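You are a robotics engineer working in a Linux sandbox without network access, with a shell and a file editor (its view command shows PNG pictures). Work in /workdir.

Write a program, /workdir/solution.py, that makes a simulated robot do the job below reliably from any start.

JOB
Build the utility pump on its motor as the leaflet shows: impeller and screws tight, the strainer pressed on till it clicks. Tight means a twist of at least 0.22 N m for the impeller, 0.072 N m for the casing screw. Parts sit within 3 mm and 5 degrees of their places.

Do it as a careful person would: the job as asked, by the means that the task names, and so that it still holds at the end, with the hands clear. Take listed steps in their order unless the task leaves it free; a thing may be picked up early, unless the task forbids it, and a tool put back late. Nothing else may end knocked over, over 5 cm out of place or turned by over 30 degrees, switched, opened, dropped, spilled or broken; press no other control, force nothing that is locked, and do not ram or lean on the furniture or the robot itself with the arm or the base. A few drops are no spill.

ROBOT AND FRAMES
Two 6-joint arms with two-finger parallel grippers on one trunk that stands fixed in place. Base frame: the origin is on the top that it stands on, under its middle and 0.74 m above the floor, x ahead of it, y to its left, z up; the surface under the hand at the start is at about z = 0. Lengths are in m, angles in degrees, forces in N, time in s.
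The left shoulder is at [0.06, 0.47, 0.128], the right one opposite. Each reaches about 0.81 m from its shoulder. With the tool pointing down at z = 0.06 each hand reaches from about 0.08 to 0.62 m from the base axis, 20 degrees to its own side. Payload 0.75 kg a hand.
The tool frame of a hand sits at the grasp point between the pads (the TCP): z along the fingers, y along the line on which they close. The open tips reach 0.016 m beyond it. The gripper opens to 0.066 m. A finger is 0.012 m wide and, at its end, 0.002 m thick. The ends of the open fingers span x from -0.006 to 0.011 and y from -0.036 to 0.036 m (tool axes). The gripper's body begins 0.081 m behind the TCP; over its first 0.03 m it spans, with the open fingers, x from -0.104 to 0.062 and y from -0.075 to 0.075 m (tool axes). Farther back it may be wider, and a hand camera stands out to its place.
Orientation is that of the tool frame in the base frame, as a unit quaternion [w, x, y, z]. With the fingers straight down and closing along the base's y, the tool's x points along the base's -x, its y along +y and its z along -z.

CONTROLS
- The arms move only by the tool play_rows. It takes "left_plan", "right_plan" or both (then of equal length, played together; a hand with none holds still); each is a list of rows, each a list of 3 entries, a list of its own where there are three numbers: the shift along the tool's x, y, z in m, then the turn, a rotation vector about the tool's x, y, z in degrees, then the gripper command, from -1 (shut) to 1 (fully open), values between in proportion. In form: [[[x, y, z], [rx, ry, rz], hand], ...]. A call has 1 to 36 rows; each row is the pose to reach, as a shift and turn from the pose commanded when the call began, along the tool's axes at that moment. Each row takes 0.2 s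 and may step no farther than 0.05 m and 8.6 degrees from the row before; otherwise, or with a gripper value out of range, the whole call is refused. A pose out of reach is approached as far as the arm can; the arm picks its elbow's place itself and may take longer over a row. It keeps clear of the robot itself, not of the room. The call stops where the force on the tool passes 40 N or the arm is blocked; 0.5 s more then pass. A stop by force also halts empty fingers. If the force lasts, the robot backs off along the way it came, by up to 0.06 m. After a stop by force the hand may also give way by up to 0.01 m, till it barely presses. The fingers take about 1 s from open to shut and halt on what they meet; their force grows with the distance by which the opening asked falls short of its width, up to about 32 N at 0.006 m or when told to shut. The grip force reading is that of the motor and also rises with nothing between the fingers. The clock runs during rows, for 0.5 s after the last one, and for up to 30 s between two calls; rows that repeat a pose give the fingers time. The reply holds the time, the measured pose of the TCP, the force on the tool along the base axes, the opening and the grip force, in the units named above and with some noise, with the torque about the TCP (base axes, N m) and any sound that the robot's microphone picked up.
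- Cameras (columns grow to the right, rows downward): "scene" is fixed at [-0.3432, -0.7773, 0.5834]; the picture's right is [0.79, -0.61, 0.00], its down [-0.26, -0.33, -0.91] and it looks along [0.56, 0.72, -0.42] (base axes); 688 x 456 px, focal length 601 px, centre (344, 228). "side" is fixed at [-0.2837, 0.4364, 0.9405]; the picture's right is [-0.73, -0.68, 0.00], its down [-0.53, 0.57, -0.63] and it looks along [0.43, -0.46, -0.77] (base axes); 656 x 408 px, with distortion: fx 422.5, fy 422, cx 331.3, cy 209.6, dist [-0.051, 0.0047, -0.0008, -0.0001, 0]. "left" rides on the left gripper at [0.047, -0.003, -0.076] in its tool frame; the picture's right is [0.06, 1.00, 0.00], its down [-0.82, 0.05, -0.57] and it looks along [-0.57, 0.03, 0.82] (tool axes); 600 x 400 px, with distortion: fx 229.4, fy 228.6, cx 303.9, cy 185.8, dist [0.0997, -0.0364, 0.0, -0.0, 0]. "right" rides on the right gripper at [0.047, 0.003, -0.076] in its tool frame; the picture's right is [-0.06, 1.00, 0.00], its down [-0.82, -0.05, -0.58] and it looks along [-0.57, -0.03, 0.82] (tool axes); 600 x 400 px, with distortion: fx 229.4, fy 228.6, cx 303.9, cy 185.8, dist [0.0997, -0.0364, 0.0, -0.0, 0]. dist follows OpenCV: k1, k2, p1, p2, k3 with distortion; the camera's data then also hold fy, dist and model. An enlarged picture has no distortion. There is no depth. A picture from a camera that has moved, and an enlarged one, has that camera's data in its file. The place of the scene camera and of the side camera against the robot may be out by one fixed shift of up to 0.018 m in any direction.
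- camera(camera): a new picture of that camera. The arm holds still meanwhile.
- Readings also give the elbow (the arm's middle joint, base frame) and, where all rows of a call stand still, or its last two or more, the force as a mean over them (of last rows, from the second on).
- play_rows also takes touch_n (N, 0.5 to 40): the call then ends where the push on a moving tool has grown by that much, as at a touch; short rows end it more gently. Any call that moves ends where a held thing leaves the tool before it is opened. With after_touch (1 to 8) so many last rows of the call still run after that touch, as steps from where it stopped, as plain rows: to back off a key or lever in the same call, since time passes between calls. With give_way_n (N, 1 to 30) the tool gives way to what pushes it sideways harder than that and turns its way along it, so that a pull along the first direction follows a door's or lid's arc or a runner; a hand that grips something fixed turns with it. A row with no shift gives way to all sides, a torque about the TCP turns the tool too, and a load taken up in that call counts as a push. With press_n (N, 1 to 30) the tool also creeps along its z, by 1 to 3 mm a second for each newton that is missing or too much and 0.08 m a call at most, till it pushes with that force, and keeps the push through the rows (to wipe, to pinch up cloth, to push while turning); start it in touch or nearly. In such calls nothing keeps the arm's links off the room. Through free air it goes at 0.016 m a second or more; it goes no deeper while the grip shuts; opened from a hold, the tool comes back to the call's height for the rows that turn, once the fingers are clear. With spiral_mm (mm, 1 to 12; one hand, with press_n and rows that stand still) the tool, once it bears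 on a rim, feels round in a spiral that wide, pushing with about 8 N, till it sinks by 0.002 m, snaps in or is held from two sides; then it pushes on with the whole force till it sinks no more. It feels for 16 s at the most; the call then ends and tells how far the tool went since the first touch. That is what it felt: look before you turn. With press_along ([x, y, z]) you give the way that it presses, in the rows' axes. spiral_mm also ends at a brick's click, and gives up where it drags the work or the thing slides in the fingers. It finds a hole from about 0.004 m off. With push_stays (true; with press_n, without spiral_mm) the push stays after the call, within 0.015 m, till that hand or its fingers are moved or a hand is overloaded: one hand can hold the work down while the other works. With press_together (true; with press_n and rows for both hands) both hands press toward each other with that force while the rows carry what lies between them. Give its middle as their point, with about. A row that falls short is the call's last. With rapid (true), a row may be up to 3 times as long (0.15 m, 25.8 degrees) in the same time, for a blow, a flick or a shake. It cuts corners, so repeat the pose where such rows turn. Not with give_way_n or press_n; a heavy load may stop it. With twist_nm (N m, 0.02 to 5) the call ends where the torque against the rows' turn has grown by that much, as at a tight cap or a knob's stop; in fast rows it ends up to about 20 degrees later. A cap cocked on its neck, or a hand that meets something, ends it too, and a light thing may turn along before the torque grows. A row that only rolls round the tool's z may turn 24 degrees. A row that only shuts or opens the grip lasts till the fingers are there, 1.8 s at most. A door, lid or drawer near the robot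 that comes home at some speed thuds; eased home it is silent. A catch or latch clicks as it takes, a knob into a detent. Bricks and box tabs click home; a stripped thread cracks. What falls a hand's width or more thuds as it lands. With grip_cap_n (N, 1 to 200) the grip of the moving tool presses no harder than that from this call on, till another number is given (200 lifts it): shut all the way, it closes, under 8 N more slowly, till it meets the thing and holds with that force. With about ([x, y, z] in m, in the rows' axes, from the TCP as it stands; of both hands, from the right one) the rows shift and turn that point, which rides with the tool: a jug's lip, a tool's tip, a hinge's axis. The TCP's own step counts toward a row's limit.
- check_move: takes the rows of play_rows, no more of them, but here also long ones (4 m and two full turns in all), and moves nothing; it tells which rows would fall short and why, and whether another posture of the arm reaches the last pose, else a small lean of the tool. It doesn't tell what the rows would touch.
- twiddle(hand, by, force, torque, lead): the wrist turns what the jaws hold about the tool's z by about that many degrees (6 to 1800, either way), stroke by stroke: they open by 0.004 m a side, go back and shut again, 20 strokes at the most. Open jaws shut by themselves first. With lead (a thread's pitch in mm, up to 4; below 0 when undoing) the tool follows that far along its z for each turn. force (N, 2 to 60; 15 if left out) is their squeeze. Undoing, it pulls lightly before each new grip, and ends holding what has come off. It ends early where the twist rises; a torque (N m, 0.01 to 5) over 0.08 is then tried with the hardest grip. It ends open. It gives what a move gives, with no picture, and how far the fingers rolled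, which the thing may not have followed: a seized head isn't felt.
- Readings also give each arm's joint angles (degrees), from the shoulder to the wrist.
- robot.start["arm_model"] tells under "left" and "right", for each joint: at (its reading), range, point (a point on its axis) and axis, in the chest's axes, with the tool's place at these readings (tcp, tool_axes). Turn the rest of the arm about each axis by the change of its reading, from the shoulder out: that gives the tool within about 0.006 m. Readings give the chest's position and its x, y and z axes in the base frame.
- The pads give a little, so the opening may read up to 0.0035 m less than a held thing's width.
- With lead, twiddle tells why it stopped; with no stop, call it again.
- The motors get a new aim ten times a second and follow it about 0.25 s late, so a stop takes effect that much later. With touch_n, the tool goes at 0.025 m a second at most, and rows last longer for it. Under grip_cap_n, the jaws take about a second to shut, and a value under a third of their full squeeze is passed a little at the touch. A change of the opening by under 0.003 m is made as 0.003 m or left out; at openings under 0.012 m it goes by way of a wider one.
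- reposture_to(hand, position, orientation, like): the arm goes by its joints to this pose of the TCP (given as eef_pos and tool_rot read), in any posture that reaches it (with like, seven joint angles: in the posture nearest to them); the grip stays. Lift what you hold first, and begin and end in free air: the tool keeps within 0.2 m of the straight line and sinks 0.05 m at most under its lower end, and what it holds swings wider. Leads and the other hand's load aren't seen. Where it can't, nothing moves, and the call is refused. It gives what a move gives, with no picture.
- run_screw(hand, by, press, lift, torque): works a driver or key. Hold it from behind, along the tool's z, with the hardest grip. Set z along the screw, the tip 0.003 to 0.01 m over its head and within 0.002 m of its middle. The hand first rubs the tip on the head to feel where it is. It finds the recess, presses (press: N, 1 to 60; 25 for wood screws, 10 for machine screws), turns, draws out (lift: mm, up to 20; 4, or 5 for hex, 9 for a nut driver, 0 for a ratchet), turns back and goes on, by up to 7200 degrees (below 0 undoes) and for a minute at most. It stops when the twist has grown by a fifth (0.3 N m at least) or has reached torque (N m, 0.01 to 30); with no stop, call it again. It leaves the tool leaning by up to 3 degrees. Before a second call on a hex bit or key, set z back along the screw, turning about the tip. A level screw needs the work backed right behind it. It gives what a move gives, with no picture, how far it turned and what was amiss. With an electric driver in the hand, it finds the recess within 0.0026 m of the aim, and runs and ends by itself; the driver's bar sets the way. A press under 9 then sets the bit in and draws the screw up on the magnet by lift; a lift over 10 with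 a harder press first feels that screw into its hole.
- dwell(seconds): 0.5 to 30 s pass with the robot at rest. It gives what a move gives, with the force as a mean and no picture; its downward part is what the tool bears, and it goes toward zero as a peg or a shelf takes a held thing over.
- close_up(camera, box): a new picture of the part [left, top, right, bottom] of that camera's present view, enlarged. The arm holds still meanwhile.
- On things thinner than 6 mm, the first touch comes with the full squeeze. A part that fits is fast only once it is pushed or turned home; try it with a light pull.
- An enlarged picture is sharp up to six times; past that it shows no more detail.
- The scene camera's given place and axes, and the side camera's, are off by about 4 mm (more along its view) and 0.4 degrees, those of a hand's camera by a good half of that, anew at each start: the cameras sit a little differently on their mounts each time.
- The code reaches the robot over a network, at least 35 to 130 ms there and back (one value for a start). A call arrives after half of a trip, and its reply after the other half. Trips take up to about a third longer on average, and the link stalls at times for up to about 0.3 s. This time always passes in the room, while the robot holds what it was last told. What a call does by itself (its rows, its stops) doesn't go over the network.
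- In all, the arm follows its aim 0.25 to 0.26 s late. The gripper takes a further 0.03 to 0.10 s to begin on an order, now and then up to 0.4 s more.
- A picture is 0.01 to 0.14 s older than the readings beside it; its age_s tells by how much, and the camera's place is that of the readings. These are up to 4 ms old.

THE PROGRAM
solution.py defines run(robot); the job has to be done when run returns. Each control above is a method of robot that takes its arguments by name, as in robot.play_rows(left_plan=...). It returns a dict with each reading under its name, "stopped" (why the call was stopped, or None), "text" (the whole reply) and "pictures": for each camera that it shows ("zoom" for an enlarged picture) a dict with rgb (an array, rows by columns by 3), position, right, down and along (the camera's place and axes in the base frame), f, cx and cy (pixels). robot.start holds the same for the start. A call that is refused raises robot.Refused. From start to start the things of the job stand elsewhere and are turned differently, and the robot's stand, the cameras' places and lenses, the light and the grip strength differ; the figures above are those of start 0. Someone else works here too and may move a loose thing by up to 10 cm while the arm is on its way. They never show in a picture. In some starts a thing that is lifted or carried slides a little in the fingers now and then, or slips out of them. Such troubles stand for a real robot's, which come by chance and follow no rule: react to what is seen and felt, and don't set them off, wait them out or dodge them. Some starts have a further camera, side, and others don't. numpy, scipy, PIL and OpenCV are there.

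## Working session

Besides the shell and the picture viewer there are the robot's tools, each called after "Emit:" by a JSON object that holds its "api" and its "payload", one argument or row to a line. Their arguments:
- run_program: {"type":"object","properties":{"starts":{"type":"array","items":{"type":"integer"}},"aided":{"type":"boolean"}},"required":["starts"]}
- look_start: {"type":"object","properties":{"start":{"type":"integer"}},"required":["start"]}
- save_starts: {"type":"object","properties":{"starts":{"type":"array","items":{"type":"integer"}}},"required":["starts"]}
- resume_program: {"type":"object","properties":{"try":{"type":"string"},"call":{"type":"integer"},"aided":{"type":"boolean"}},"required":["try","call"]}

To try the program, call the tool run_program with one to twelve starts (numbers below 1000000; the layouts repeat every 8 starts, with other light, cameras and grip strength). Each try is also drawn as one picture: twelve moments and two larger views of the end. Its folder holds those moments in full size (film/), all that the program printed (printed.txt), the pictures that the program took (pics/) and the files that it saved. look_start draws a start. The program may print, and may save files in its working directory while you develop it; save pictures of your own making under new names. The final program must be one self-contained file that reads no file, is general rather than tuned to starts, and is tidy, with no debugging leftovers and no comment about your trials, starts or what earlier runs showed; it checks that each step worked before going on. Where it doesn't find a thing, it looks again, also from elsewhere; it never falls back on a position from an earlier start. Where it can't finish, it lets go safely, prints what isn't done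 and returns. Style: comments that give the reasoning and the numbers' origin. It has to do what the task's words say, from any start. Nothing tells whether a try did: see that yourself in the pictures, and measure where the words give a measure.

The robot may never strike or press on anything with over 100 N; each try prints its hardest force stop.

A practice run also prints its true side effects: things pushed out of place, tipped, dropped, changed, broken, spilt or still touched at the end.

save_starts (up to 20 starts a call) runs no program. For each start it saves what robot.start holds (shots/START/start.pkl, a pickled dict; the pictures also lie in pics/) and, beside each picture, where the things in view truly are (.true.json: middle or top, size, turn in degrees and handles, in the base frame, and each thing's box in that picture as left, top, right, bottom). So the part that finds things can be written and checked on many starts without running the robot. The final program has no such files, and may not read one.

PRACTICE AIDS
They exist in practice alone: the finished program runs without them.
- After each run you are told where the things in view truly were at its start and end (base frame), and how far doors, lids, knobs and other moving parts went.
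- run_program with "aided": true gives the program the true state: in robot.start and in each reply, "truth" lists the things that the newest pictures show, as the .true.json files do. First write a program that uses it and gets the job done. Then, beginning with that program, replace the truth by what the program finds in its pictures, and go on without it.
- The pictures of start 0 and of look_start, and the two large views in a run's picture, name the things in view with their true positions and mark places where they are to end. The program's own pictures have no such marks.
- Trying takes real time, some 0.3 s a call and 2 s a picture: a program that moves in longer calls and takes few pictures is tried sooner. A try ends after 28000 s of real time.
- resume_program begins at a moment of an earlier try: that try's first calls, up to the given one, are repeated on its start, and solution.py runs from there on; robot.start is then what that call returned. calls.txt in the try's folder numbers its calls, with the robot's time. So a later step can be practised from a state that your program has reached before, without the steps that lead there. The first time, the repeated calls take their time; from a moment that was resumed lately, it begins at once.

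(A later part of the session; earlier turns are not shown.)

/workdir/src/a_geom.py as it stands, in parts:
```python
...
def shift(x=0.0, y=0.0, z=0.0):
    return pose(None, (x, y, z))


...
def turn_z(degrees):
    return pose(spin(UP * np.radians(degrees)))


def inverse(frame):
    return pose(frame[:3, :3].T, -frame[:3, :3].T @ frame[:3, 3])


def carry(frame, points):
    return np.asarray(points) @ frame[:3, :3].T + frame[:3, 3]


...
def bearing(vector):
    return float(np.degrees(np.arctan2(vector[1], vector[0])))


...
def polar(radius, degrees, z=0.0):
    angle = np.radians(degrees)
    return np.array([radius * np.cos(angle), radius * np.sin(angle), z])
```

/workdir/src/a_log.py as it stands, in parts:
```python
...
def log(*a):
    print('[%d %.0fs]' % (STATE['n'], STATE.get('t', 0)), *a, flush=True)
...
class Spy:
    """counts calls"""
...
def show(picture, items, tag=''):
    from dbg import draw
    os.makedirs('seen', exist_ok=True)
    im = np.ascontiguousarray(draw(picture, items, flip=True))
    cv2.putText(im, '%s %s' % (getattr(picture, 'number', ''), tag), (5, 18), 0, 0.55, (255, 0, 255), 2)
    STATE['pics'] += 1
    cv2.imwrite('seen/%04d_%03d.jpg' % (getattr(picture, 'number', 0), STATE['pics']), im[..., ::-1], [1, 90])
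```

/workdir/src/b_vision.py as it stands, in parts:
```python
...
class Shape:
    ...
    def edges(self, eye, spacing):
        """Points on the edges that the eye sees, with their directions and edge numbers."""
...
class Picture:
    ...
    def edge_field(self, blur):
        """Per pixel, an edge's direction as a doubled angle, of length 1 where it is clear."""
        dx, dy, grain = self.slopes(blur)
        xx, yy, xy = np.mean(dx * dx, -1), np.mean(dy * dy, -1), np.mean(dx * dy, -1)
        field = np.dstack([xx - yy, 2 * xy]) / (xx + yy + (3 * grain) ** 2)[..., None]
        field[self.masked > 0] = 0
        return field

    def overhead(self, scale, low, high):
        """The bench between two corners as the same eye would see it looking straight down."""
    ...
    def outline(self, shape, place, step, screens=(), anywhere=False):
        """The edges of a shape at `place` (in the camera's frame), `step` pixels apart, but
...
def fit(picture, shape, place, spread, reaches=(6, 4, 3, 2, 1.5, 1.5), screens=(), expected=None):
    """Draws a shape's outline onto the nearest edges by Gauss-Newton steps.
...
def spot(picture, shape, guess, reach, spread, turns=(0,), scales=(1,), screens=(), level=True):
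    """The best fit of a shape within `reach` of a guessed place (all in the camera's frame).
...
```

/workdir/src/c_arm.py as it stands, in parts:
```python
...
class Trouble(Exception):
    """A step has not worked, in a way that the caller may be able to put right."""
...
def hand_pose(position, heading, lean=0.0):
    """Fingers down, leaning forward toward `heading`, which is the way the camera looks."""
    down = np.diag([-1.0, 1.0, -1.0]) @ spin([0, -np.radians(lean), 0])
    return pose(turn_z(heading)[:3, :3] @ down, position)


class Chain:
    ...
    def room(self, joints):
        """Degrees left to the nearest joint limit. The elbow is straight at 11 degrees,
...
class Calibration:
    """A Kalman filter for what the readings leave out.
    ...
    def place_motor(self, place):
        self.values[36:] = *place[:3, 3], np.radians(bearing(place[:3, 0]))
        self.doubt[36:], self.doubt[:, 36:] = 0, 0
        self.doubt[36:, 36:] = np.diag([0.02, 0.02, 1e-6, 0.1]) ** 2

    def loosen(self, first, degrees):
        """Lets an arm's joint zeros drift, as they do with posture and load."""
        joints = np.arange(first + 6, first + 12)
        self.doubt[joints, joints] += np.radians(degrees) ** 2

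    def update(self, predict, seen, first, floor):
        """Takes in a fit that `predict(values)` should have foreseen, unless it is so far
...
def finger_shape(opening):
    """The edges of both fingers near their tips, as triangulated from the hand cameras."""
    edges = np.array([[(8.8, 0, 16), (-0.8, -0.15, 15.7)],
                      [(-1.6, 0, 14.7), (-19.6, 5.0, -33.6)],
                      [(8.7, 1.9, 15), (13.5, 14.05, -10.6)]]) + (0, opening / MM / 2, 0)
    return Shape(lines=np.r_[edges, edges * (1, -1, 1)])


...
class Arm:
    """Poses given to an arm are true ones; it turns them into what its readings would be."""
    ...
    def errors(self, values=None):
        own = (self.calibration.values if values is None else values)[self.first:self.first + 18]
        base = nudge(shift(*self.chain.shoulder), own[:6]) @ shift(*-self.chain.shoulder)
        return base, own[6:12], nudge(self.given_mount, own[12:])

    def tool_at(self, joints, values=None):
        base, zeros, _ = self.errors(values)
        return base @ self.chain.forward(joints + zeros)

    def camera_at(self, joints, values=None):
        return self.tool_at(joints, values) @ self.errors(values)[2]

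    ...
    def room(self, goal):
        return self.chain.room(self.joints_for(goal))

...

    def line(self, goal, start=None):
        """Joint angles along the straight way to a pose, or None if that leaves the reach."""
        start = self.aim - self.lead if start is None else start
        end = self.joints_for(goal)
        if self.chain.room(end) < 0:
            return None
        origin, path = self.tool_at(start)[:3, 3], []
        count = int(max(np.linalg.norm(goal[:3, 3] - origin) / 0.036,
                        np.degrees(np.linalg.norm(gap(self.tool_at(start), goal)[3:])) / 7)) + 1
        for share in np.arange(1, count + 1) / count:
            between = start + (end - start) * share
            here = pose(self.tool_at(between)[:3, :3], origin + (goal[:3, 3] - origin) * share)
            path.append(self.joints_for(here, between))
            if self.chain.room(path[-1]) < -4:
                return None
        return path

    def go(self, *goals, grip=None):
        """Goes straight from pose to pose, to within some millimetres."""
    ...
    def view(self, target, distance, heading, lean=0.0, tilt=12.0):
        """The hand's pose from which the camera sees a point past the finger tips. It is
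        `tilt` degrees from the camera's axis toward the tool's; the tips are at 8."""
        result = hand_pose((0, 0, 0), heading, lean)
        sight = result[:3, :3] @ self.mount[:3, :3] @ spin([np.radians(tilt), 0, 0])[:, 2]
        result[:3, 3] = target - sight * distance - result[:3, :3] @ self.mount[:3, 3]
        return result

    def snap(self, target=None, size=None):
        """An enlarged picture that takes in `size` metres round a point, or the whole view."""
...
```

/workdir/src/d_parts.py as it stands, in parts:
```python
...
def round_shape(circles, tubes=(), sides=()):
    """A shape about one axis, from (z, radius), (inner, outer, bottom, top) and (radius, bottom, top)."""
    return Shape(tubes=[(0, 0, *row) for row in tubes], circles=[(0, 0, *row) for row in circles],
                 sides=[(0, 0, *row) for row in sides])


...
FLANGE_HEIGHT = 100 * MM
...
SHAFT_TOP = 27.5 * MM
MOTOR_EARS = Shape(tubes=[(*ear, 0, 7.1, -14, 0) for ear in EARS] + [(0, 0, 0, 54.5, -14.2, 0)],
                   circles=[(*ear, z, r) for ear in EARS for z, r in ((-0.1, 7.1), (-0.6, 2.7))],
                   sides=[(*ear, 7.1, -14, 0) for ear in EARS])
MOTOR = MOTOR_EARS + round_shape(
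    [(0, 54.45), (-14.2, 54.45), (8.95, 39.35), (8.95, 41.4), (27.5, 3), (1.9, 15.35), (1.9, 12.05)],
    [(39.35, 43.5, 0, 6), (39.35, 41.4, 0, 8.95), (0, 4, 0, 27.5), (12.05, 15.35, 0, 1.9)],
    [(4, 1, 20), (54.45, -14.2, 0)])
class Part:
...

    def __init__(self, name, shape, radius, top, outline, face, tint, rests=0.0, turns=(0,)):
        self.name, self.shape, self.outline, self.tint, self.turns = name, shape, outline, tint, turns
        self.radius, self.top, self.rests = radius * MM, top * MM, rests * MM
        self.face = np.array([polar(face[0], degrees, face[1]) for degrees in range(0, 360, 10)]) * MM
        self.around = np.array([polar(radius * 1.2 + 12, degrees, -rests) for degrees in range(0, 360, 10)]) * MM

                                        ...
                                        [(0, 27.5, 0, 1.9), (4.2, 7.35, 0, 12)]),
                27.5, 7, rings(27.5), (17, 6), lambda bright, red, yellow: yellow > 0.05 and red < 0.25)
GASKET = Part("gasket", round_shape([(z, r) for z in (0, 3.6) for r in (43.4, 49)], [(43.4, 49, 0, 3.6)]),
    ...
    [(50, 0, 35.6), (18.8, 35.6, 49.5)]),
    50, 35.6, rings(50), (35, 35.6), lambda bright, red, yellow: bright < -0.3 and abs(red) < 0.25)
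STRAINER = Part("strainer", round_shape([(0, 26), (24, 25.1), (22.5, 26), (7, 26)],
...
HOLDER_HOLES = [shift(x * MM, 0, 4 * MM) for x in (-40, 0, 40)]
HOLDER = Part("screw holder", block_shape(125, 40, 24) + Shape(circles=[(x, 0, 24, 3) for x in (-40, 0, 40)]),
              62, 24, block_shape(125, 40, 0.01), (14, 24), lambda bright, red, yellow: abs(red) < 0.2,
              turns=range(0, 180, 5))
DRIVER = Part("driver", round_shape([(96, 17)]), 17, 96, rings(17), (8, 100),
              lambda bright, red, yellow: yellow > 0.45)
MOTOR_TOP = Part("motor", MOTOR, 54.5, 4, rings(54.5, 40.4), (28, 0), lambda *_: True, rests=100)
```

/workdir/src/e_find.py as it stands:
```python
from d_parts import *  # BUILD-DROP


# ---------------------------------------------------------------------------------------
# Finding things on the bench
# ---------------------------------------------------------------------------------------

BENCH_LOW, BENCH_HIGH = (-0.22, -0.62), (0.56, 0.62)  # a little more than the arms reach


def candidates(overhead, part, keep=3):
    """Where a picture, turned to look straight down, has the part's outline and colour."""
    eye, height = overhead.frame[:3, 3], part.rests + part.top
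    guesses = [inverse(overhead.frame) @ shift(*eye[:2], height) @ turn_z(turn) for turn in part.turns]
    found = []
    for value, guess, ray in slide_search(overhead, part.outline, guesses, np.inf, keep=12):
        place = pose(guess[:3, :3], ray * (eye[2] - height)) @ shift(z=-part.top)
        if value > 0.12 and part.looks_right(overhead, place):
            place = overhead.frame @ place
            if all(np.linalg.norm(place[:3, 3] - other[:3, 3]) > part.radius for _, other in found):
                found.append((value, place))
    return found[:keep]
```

View /workdir/v/a.png

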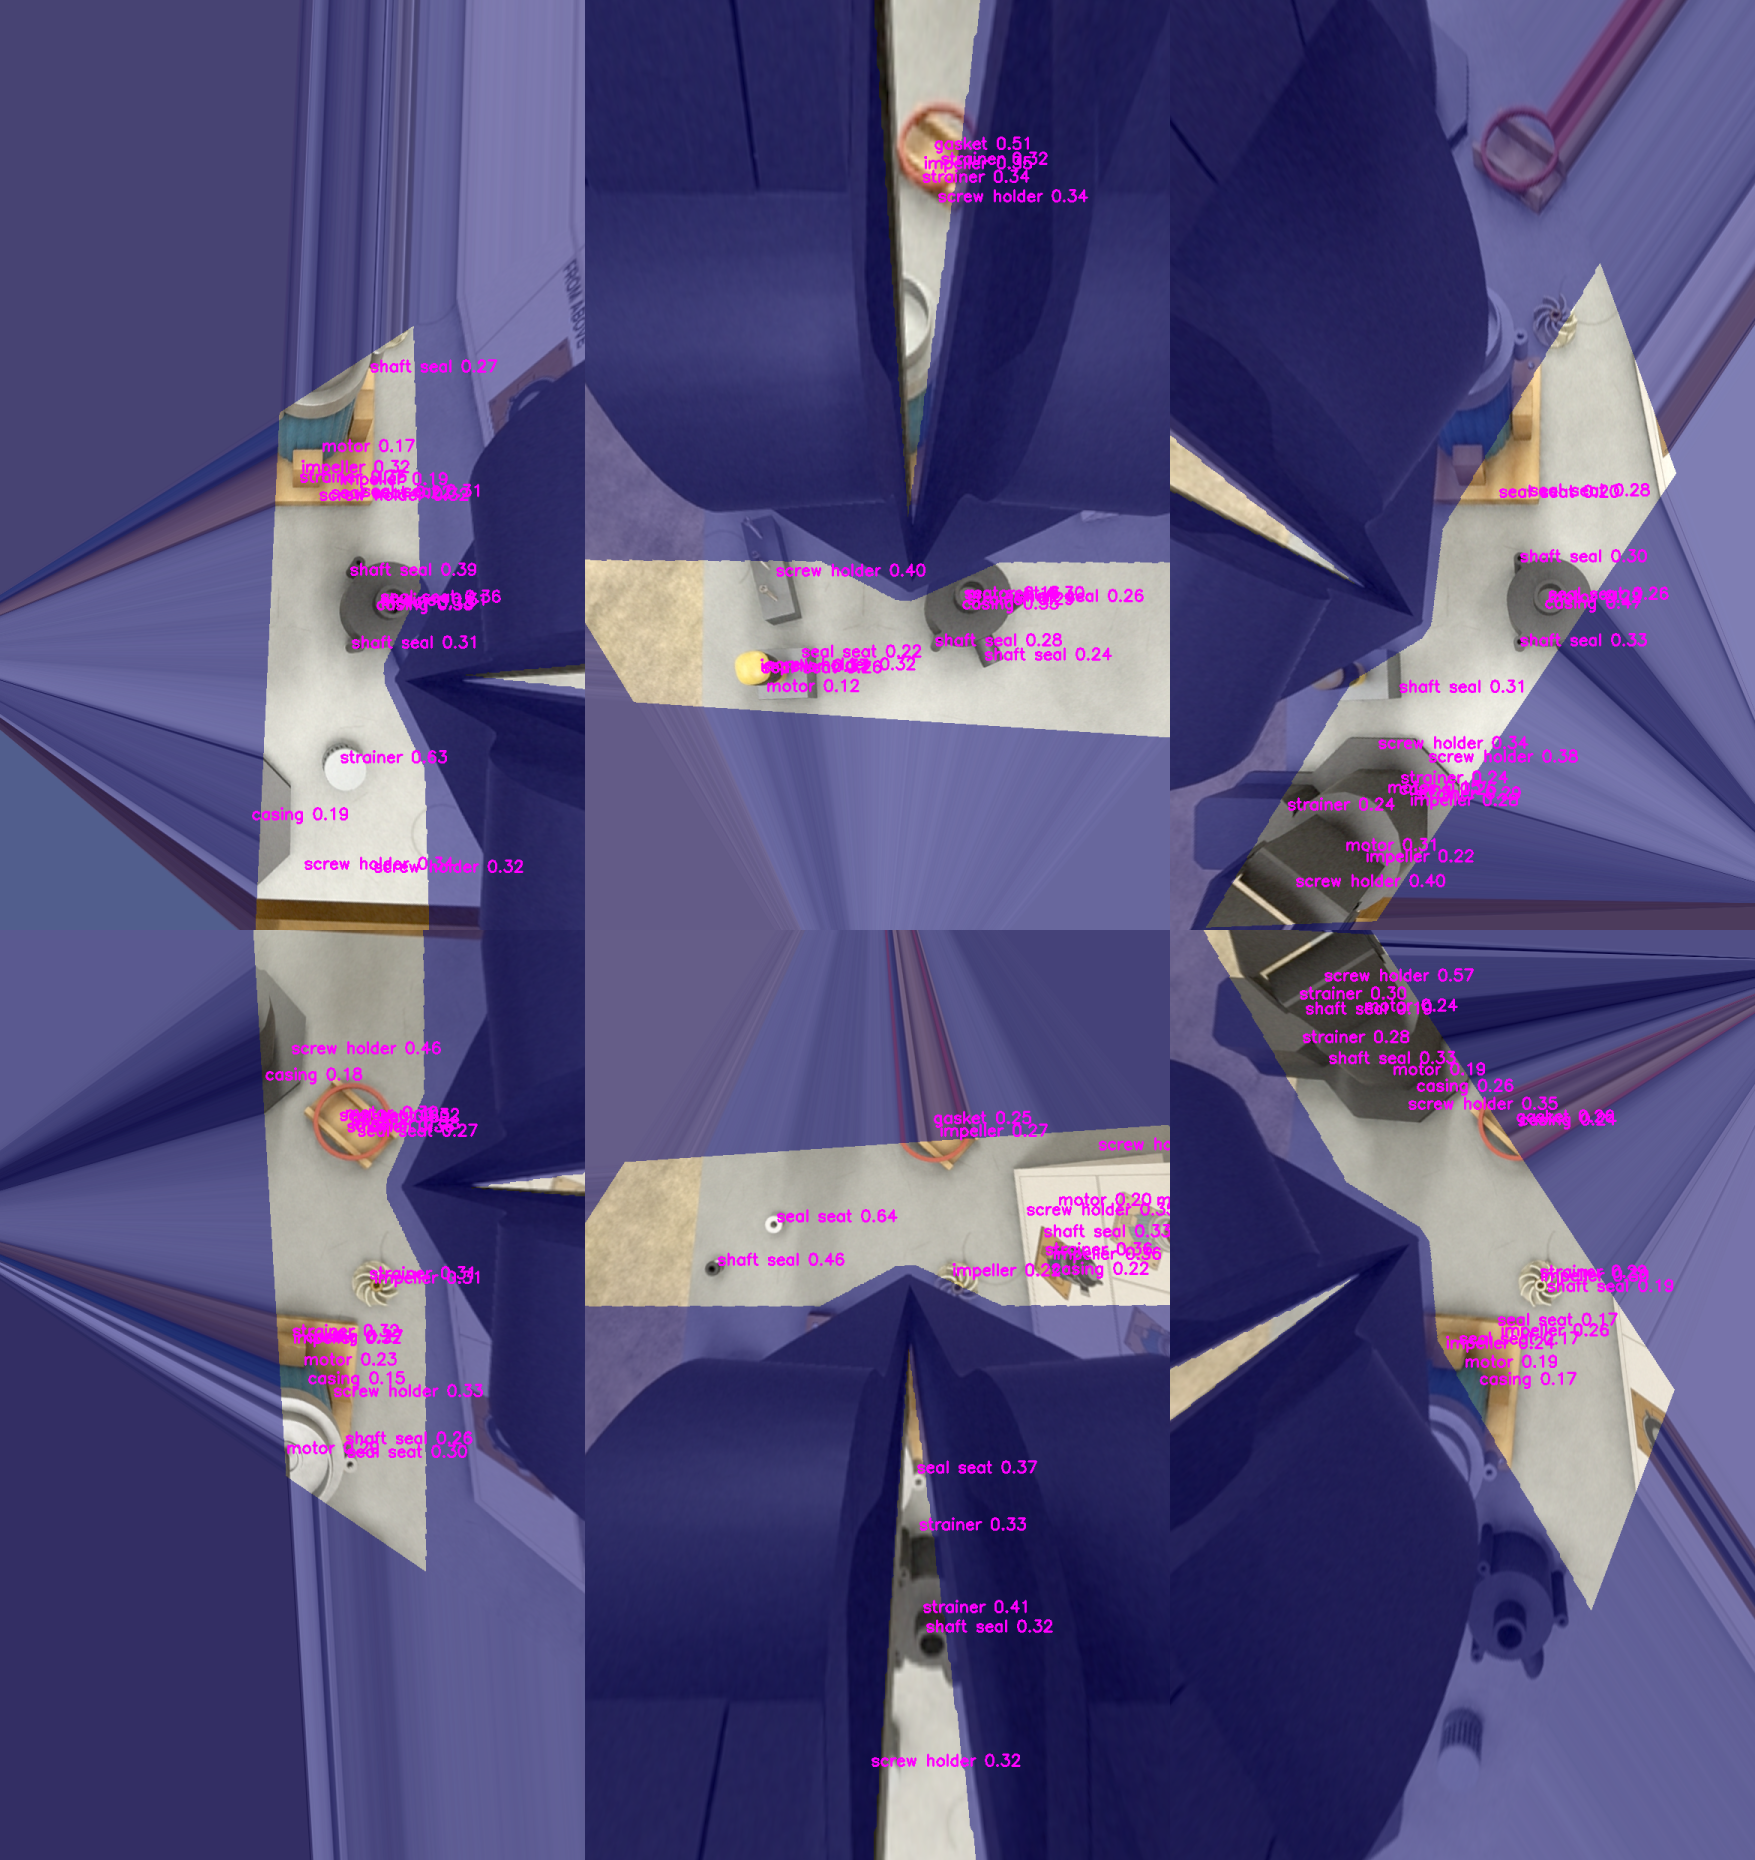

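```bash
cd /workdir; cat > src/f_cell.py <<'E'
from e_find import *  # BUILD-DROP


# ---------------------------------------------------------------------------------------
# The work place: what is where, and how to get about in it
# ---------------------------------------------------------------------------------------

def hand_points(opening):
    """Points on the hand's hull in the tool's frame. The body is the box that the robot's
    description gives; the fingers are (z, least x, most x, y beyond the pad)."""
    points = [(x, side * (opening / MM / 2 + y), z) for side in (1, -1)
              for z, low, high, out in ((16, -1, 9, 2), (-10, -11, 14, 14), (-30, -19, 17, 38), (-55, -25, 20, 42))
              for x in (low, high) for y in (0, out)]
    points += [(x, y, z) for x in (-104, -62, -20, 20, 62) for y in (-75, -38, 0, 38, 75) for z in (-81, -130)]
    return np.array(points) * MM


class Cell:
    def __init__(self, robot):
        self.robot = robot
        self.calibration = Calibration()
        self.arms = [Arm(robot, name, self.calibration) for name in ("left", "right")]
        self.homes = {arm.name: arm.tool for arm in self.arms}
        self.places = {}  # part: its pose on the bench, as last seen
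        self.built = []  # (shape, its pose in the motor's frame)
        self.loads = {}  # arm's name: (part, its pose in the tool's frame)
        self.built_top = SHAFT_TOP

    @property
    def motor(self):
        return self.calibration.motor()

    # ----- getting about

    def obstacles(self, without=()):
        """What stands on the bench, as upright cylinders (x, y, radius, top)."""
        rows = []
        if MOTOR_TOP in self.places and MOTOR_TOP not in without:
            # The motor with what is built on it, the jig's blocks, and its plate.
            rows += [(*self.motor[:2, 3], radius, top) for radius, top in
                     ((0.07, FLANGE_HEIGHT + self.built_top), (0.09, 0.055), (0.125, 0.014))]
        for part, place in self.places.items():
            if part is HOLDER and part not in without:
                rows += [(*(place @ hole)[:2, 3], 0.028, 0.056) for hole in HOLDER_HOLES]
            elif part not in (MOTOR_TOP, *without):
                rows.append((*place[:2, 3], part.bulk, part.rests + part.height))
        return np.reshape(rows, (-1, 4))

    def clearance(self, arm, poses, opening=None, without=()):
        """The least distance from the hand and its load to anything on the bench."""
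        points = hand_points(arm.opening if opening is None else opening)
        if arm.name in self.loads:
            part, held = self.loads[arm.name]
            points = np.r_[points, carry(held, [polar(part.bulk, degrees) for degrees in range(0, 360, 30)])]
        points = np.concatenate([carry(place, points) for place in poses])
        rows = self.obstacles(without)
        beside = np.linalg.norm(points[:, None, :2] - rows[:, :2], axis=2) - rows[:, 2]
        return float(np.min(np.maximum(beside, points[:, 2:] - rows[:, 3]), initial=1.0))

    def route(self, arm, goal, without=()):
        """The lowest way to a pose, up, across and down, that keeps 15 mm from everything.

        Near its ends a way only has to be as clear as those ends are. Gives the waypoints,
        or None if there is no such way or the robot would meet itself on it.
        """
        start = arm.tool
        ends = [self.clearance(arm, [end], without=without) for end in (start, goal)]
        for height in np.arange(max(start[2, 3], goal[2, 3]), 0.34, 0.02):
            corners = [shift(z=height - end[2, 3]) @ end for end in (start, goal)]
            path, clear = [arm.joints], True
            for corner, needed in zip((*corners, goal), (ends[0] - 2 * MM, 1.0, ends[1] - 2 * MM)):
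                leg = arm.line(corner, path[-1])
                if leg is None:
                    return None
                poses = [arm.tool_at(joints) for joints in leg]
                clear &= self.clearance(arm, poses, without=without) >= min(needed, 15 * MM)
                path += leg
            if clear and arm.would_reach(path[1:]):
                return [place for place, before in zip((*corners, goal), (start, *corners))
                        if np.abs(gap(place, before)).max() > 1 * MM] or [goal]
        return None

    def travel(self, arm, goals, grip=None, without=()):
        """Goes to the first of several poses that can be reached, and tells which it was."""
        for index, goal in enumerate(goals):
            if arm.room(goal) < 2 or self.clearance(arm, [goal], without=without) < 5 * MM:
                continue
            way = self.route(arm, goal, without)
            if way:
                arm.go(*way, grip=grip)
                return index
        raise Trouble(f"the {arm.name} arm finds no clear way")

    def outward(self, arm, point):
        """The heading from an arm's shoulder to a point, at which its wrist isn't rolled."""
        return bearing(point - arm.chain.shoulder)

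    # ----- calibrating

    def read_fingers(self, arm):
        """Measures how the camera sits on the hand from where the finger tips show."""
        picture = arm.snap(carry(arm.tool, (0, 0, 5 * MM)), 0.065)
        picture.masked[:] = 0
        shape = finger_shape(arm.opening)
        seen = spot(picture, shape, inverse(arm.mount), 8 * MM, (4 * MM,) * 3 + (0.3,) * 3,
                    scales=np.arange(0.9, 1.11, 0.02), level=False)
        show(picture, [(shape, seen.place)], "fingers %.2f" % seen.score)  # BUILD-DROP
        floor = np.r_[[0.3 * MM] * 3, np.radians([1.0] * 3)]
        return seen.score > 0.55 and self.calibration.update(
            lambda values: inverse(arm.errors(values)[2]), seen, arm.first, floor)

    def screens(self, arm, picture):
        """What may hide the motor in a picture: the parts on it, and the hand's load."""
        hiders = [(shape, self.motor @ place) for shape, place in self.built]
        if arm.name in self.loads:
            part, held = self.loads[arm.name]
            hiders.append((part.shape, arm.tool_at(picture.joints) @ held))
        return [(shape, inverse(picture.frame) @ place) for shape, place in hiders]

    def read_motor(self, arm, reach=8 * MM, drift=0.05, picture=None):
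        """Takes a picture of the motor and corrects the calibration by it."""
        picture = picture or arm.snap(self.motor[:3, 3], 0.125)
        screens = self.screens(arm, picture)
        rough = reach > 10 * MM
        seen = spot(picture, MOTOR, inverse(picture.frame) @ self.motor, reach,
                    (0.02,) * 3 + (5, 5, 8) if rough else (0.004,) * 3 + (1, 1, 1.5),
                    (-8, -4, 0, 4, 8) if rough else (0,),
                    np.arange(0.92, 1.09, 0.02) if rough else (0.99, 1, 1.01), screens, level=False)
        show(picture, [(MOTOR, seen.place, screens)], "motor %.2f %d" % (seen.score, seen.count))  # BUILD-DROP
        if seen.score < 0.4 or seen.count < 100:
            return False
        self.calibration.loosen(arm.first, drift)
        good = self.calibration.update(
            lambda values: inverse(arm.camera_at(picture.joints, values)) @ self.calibration.motor(values),
            seen, arm.first, np.r_[[0.15 * MM] * 3, np.radians([0.12] * 3)])
        picture.frame = arm.camera_at(picture.joints)
        return good

    def motor_turn(self, picture, place):
        """Turns a fit of the motor's rings until its ears lie on edges."""
        field = cv2.GaussianBlur(picture.edge_field(1.2), (0, 0), 1.5)
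        sums = []
        for turn in range(0, 360, 2):
            _, pixels, normals, _ = picture.outline(MOTOR_EARS, place @ turn_z(turn), 3)
            columns, rows = np.rint(pixels).astype(int).T
            doubled = np.c_[normals[:, 0] ** 2 - normals[:, 1] ** 2, 2 * normals.prod(1)]
            sums.append(np.sum(field[rows, columns] * doubled) / (len(pixels) + 20))
        return place @ turn_z(2 * np.argmax(sums))

    def find_motor(self, arm):
        """Looks along the middle of the bench until the motor shows with all its ears."""
        rings_only = round_shape([(0, 54.45), (8.95, 39.35), (8.95, 41.4), (1.9, 15.35), (1.9, 12.05)])
        for x, y in ((0.16, 0.05), (0.24, 0.1), (0.14, -0.06), (0.14, 0.18), (0.28, -0.04)):
            target = np.array([x, y, FLANGE_HEIGHT])
            heading = self.outward(arm, target)
            self.travel(arm, [arm.view(target, 0.29, heading, 0, 18)])
            for _, rough in candidates(arm.snap().overhead(1 * MM, BENCH_LOW, BENCH_HIGH), MOTOR_TOP, 2):
                if np.linalg.norm(rough[:3, 3] - target) > 0.2:
                    continue
                self.travel(arm, [arm.view(rough[:3, 3], far, heading, 0, 20) for far in (0.29, 0.27)])
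                picture = arm.snap(rough[:3, 3], 0.17)
                wide = (0.02,) * 3 + (5, 5, 0.1)
                seen = spot(picture, rings_only, inverse(picture.frame) @ rough, 0.04, wide,
                            scales=np.arange(0.92, 1.09, 0.02), level=False)
                seen = fit(picture, MOTOR, self.motor_turn(picture, seen.place), wide[:5] + (3,))
                show(picture, [(MOTOR, seen.place)], "find motor %.2f" % seen.score)  # BUILD-DROP
                if seen.score > 0.45:
                    self.calibration.place_motor(picture.frame @ seen.place)
                    self.calibration.values[38] = FLANGE_HEIGHT
                    self.places[MOTOR_TOP] = self.motor
                    if self.read_motor(arm, 0.03, picture=picture):
                        return
        raise Trouble("the motor is nowhere to be seen")

    def calibrate(self, arm):
        """Views the motor from postures unlike enough to tell the joints' errors apart."""
        good = 0
        for distance, turn, lean in ((0.26, 0, 0), (0.24, -60, 0), (0.2, -30, 20), (0.24, 0, 30), (0.2, 30, 20),
                                     (0.24, 60, 0), (0.18, 0, 5), (0.24, 30, 0), (0.24, -30, 0), (0.28, 0, 15)):
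            middle = self.motor[:3, 3]
            heading = self.outward(arm, middle) + turn
            try:
                self.travel(arm, [arm.view(middle, distance, heading, lean + more, 17) for more in (0, 10, 20)])
            except Trouble:
                continue
            good += self.read_motor(arm, 0.03 if good < 3 else 0.012)
            if good == 7:
                break
        log(arm.name, "errors", self.calibration.values[arm.first:arm.first + 18] * np.r_[[1e3] * 3, [57.3] * 9, [1e3] * 3, [57.3] * 3], "motor", self.calibration.values[36:] * [1e3, 1e3, 1e3, 57.3])  # BUILD-DROP
        if good < 4:
            raise Trouble(f"the {arm.name} hand's camera can't make out the motor")
E
python3 - <<'E'
s=open('/workdir/src/c_arm.py').read()
s=s.replace('''    def line(self, goal''','''    def would_reach(self, path):
        """Asks the robot whether it would meet itself, or its mast, along a path."""
        picked = path[::-1][::len(path) // 36 + 1][::-1]
        try:
            reply = self.robot.check_move(**{self.name + "_plan": self.rows([q + self.lead for q in picked], self.grip)})
        except self.robot.Refused:
            return False
        return "fall short" not in reply["text"]

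    def line(self, goal''')
open('/workdir/src/c_arm.py','w').write(s)
s=open('/workdir/src/d_parts.py').read()
s=s.replace('''rests=0.0, turns=(0,)):''','''rests=0.0, turns=(0,), bulk=None, height=None):''')
s=s.replace('''        self.face =''','''        self.bulk, self.height = (bulk or radius) * MM, (height or top) * MM
        self.face =''')
s=s.replace('''yellow > 0.05 and red < 0.25)''','''yellow > 0.05 and red < 0.25, height=12)''')
s=s.replace('''(35, 35.6), lambda bright, red, yellow: bright < -0.3 and abs(red) < 0.25)''','''(35, 35.6), lambda bright, red, yellow: bright < -0.3 and abs(red) < 0.25,
    bulk=80, height=50)''')
s=s.replace('''yellow > 0.45)''','''yellow > 0.45, bulk=32, height=106)''')
open('/workdir/src/d_parts.py','w').write(s)
E
cat > solution.py <<'E'
import sys; sys.path[:0]=['/workdir/src','/workdir/dev']
from f_cell import *
from a_log import Spy
import pickle,traceback
def run(robot):
    robot=Spy(robot); c=Cell(robot); L,R=c.arms
    for a in c.arms: log(c.read_fingers(a))
    c.find_motor(L)
    for a,s in ((L,1),(R,-1)):
        c.calibrate(a)
        for x,y,h in ((0.25,0.1,-90),(0.25,0.25,-90),(0.25,0.4,-90),(0.1,0.25,0),(0.2,0.2,0),(0.2,0.3,0),(0.1,0.22,-90),(0.22,0.42,0)):
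            try: c.travel(a,[hand_pose((x,y*s,z),h*s,l) for z,l in ((0.29,0),(0.26,0),(0.29,15))])
            except Trouble as e: log(e); continue
            p=a.snap(); show(p,[],'survey')
        c.travel(a,[c.homes[a.name]])
E
```

```text
(no output)
```

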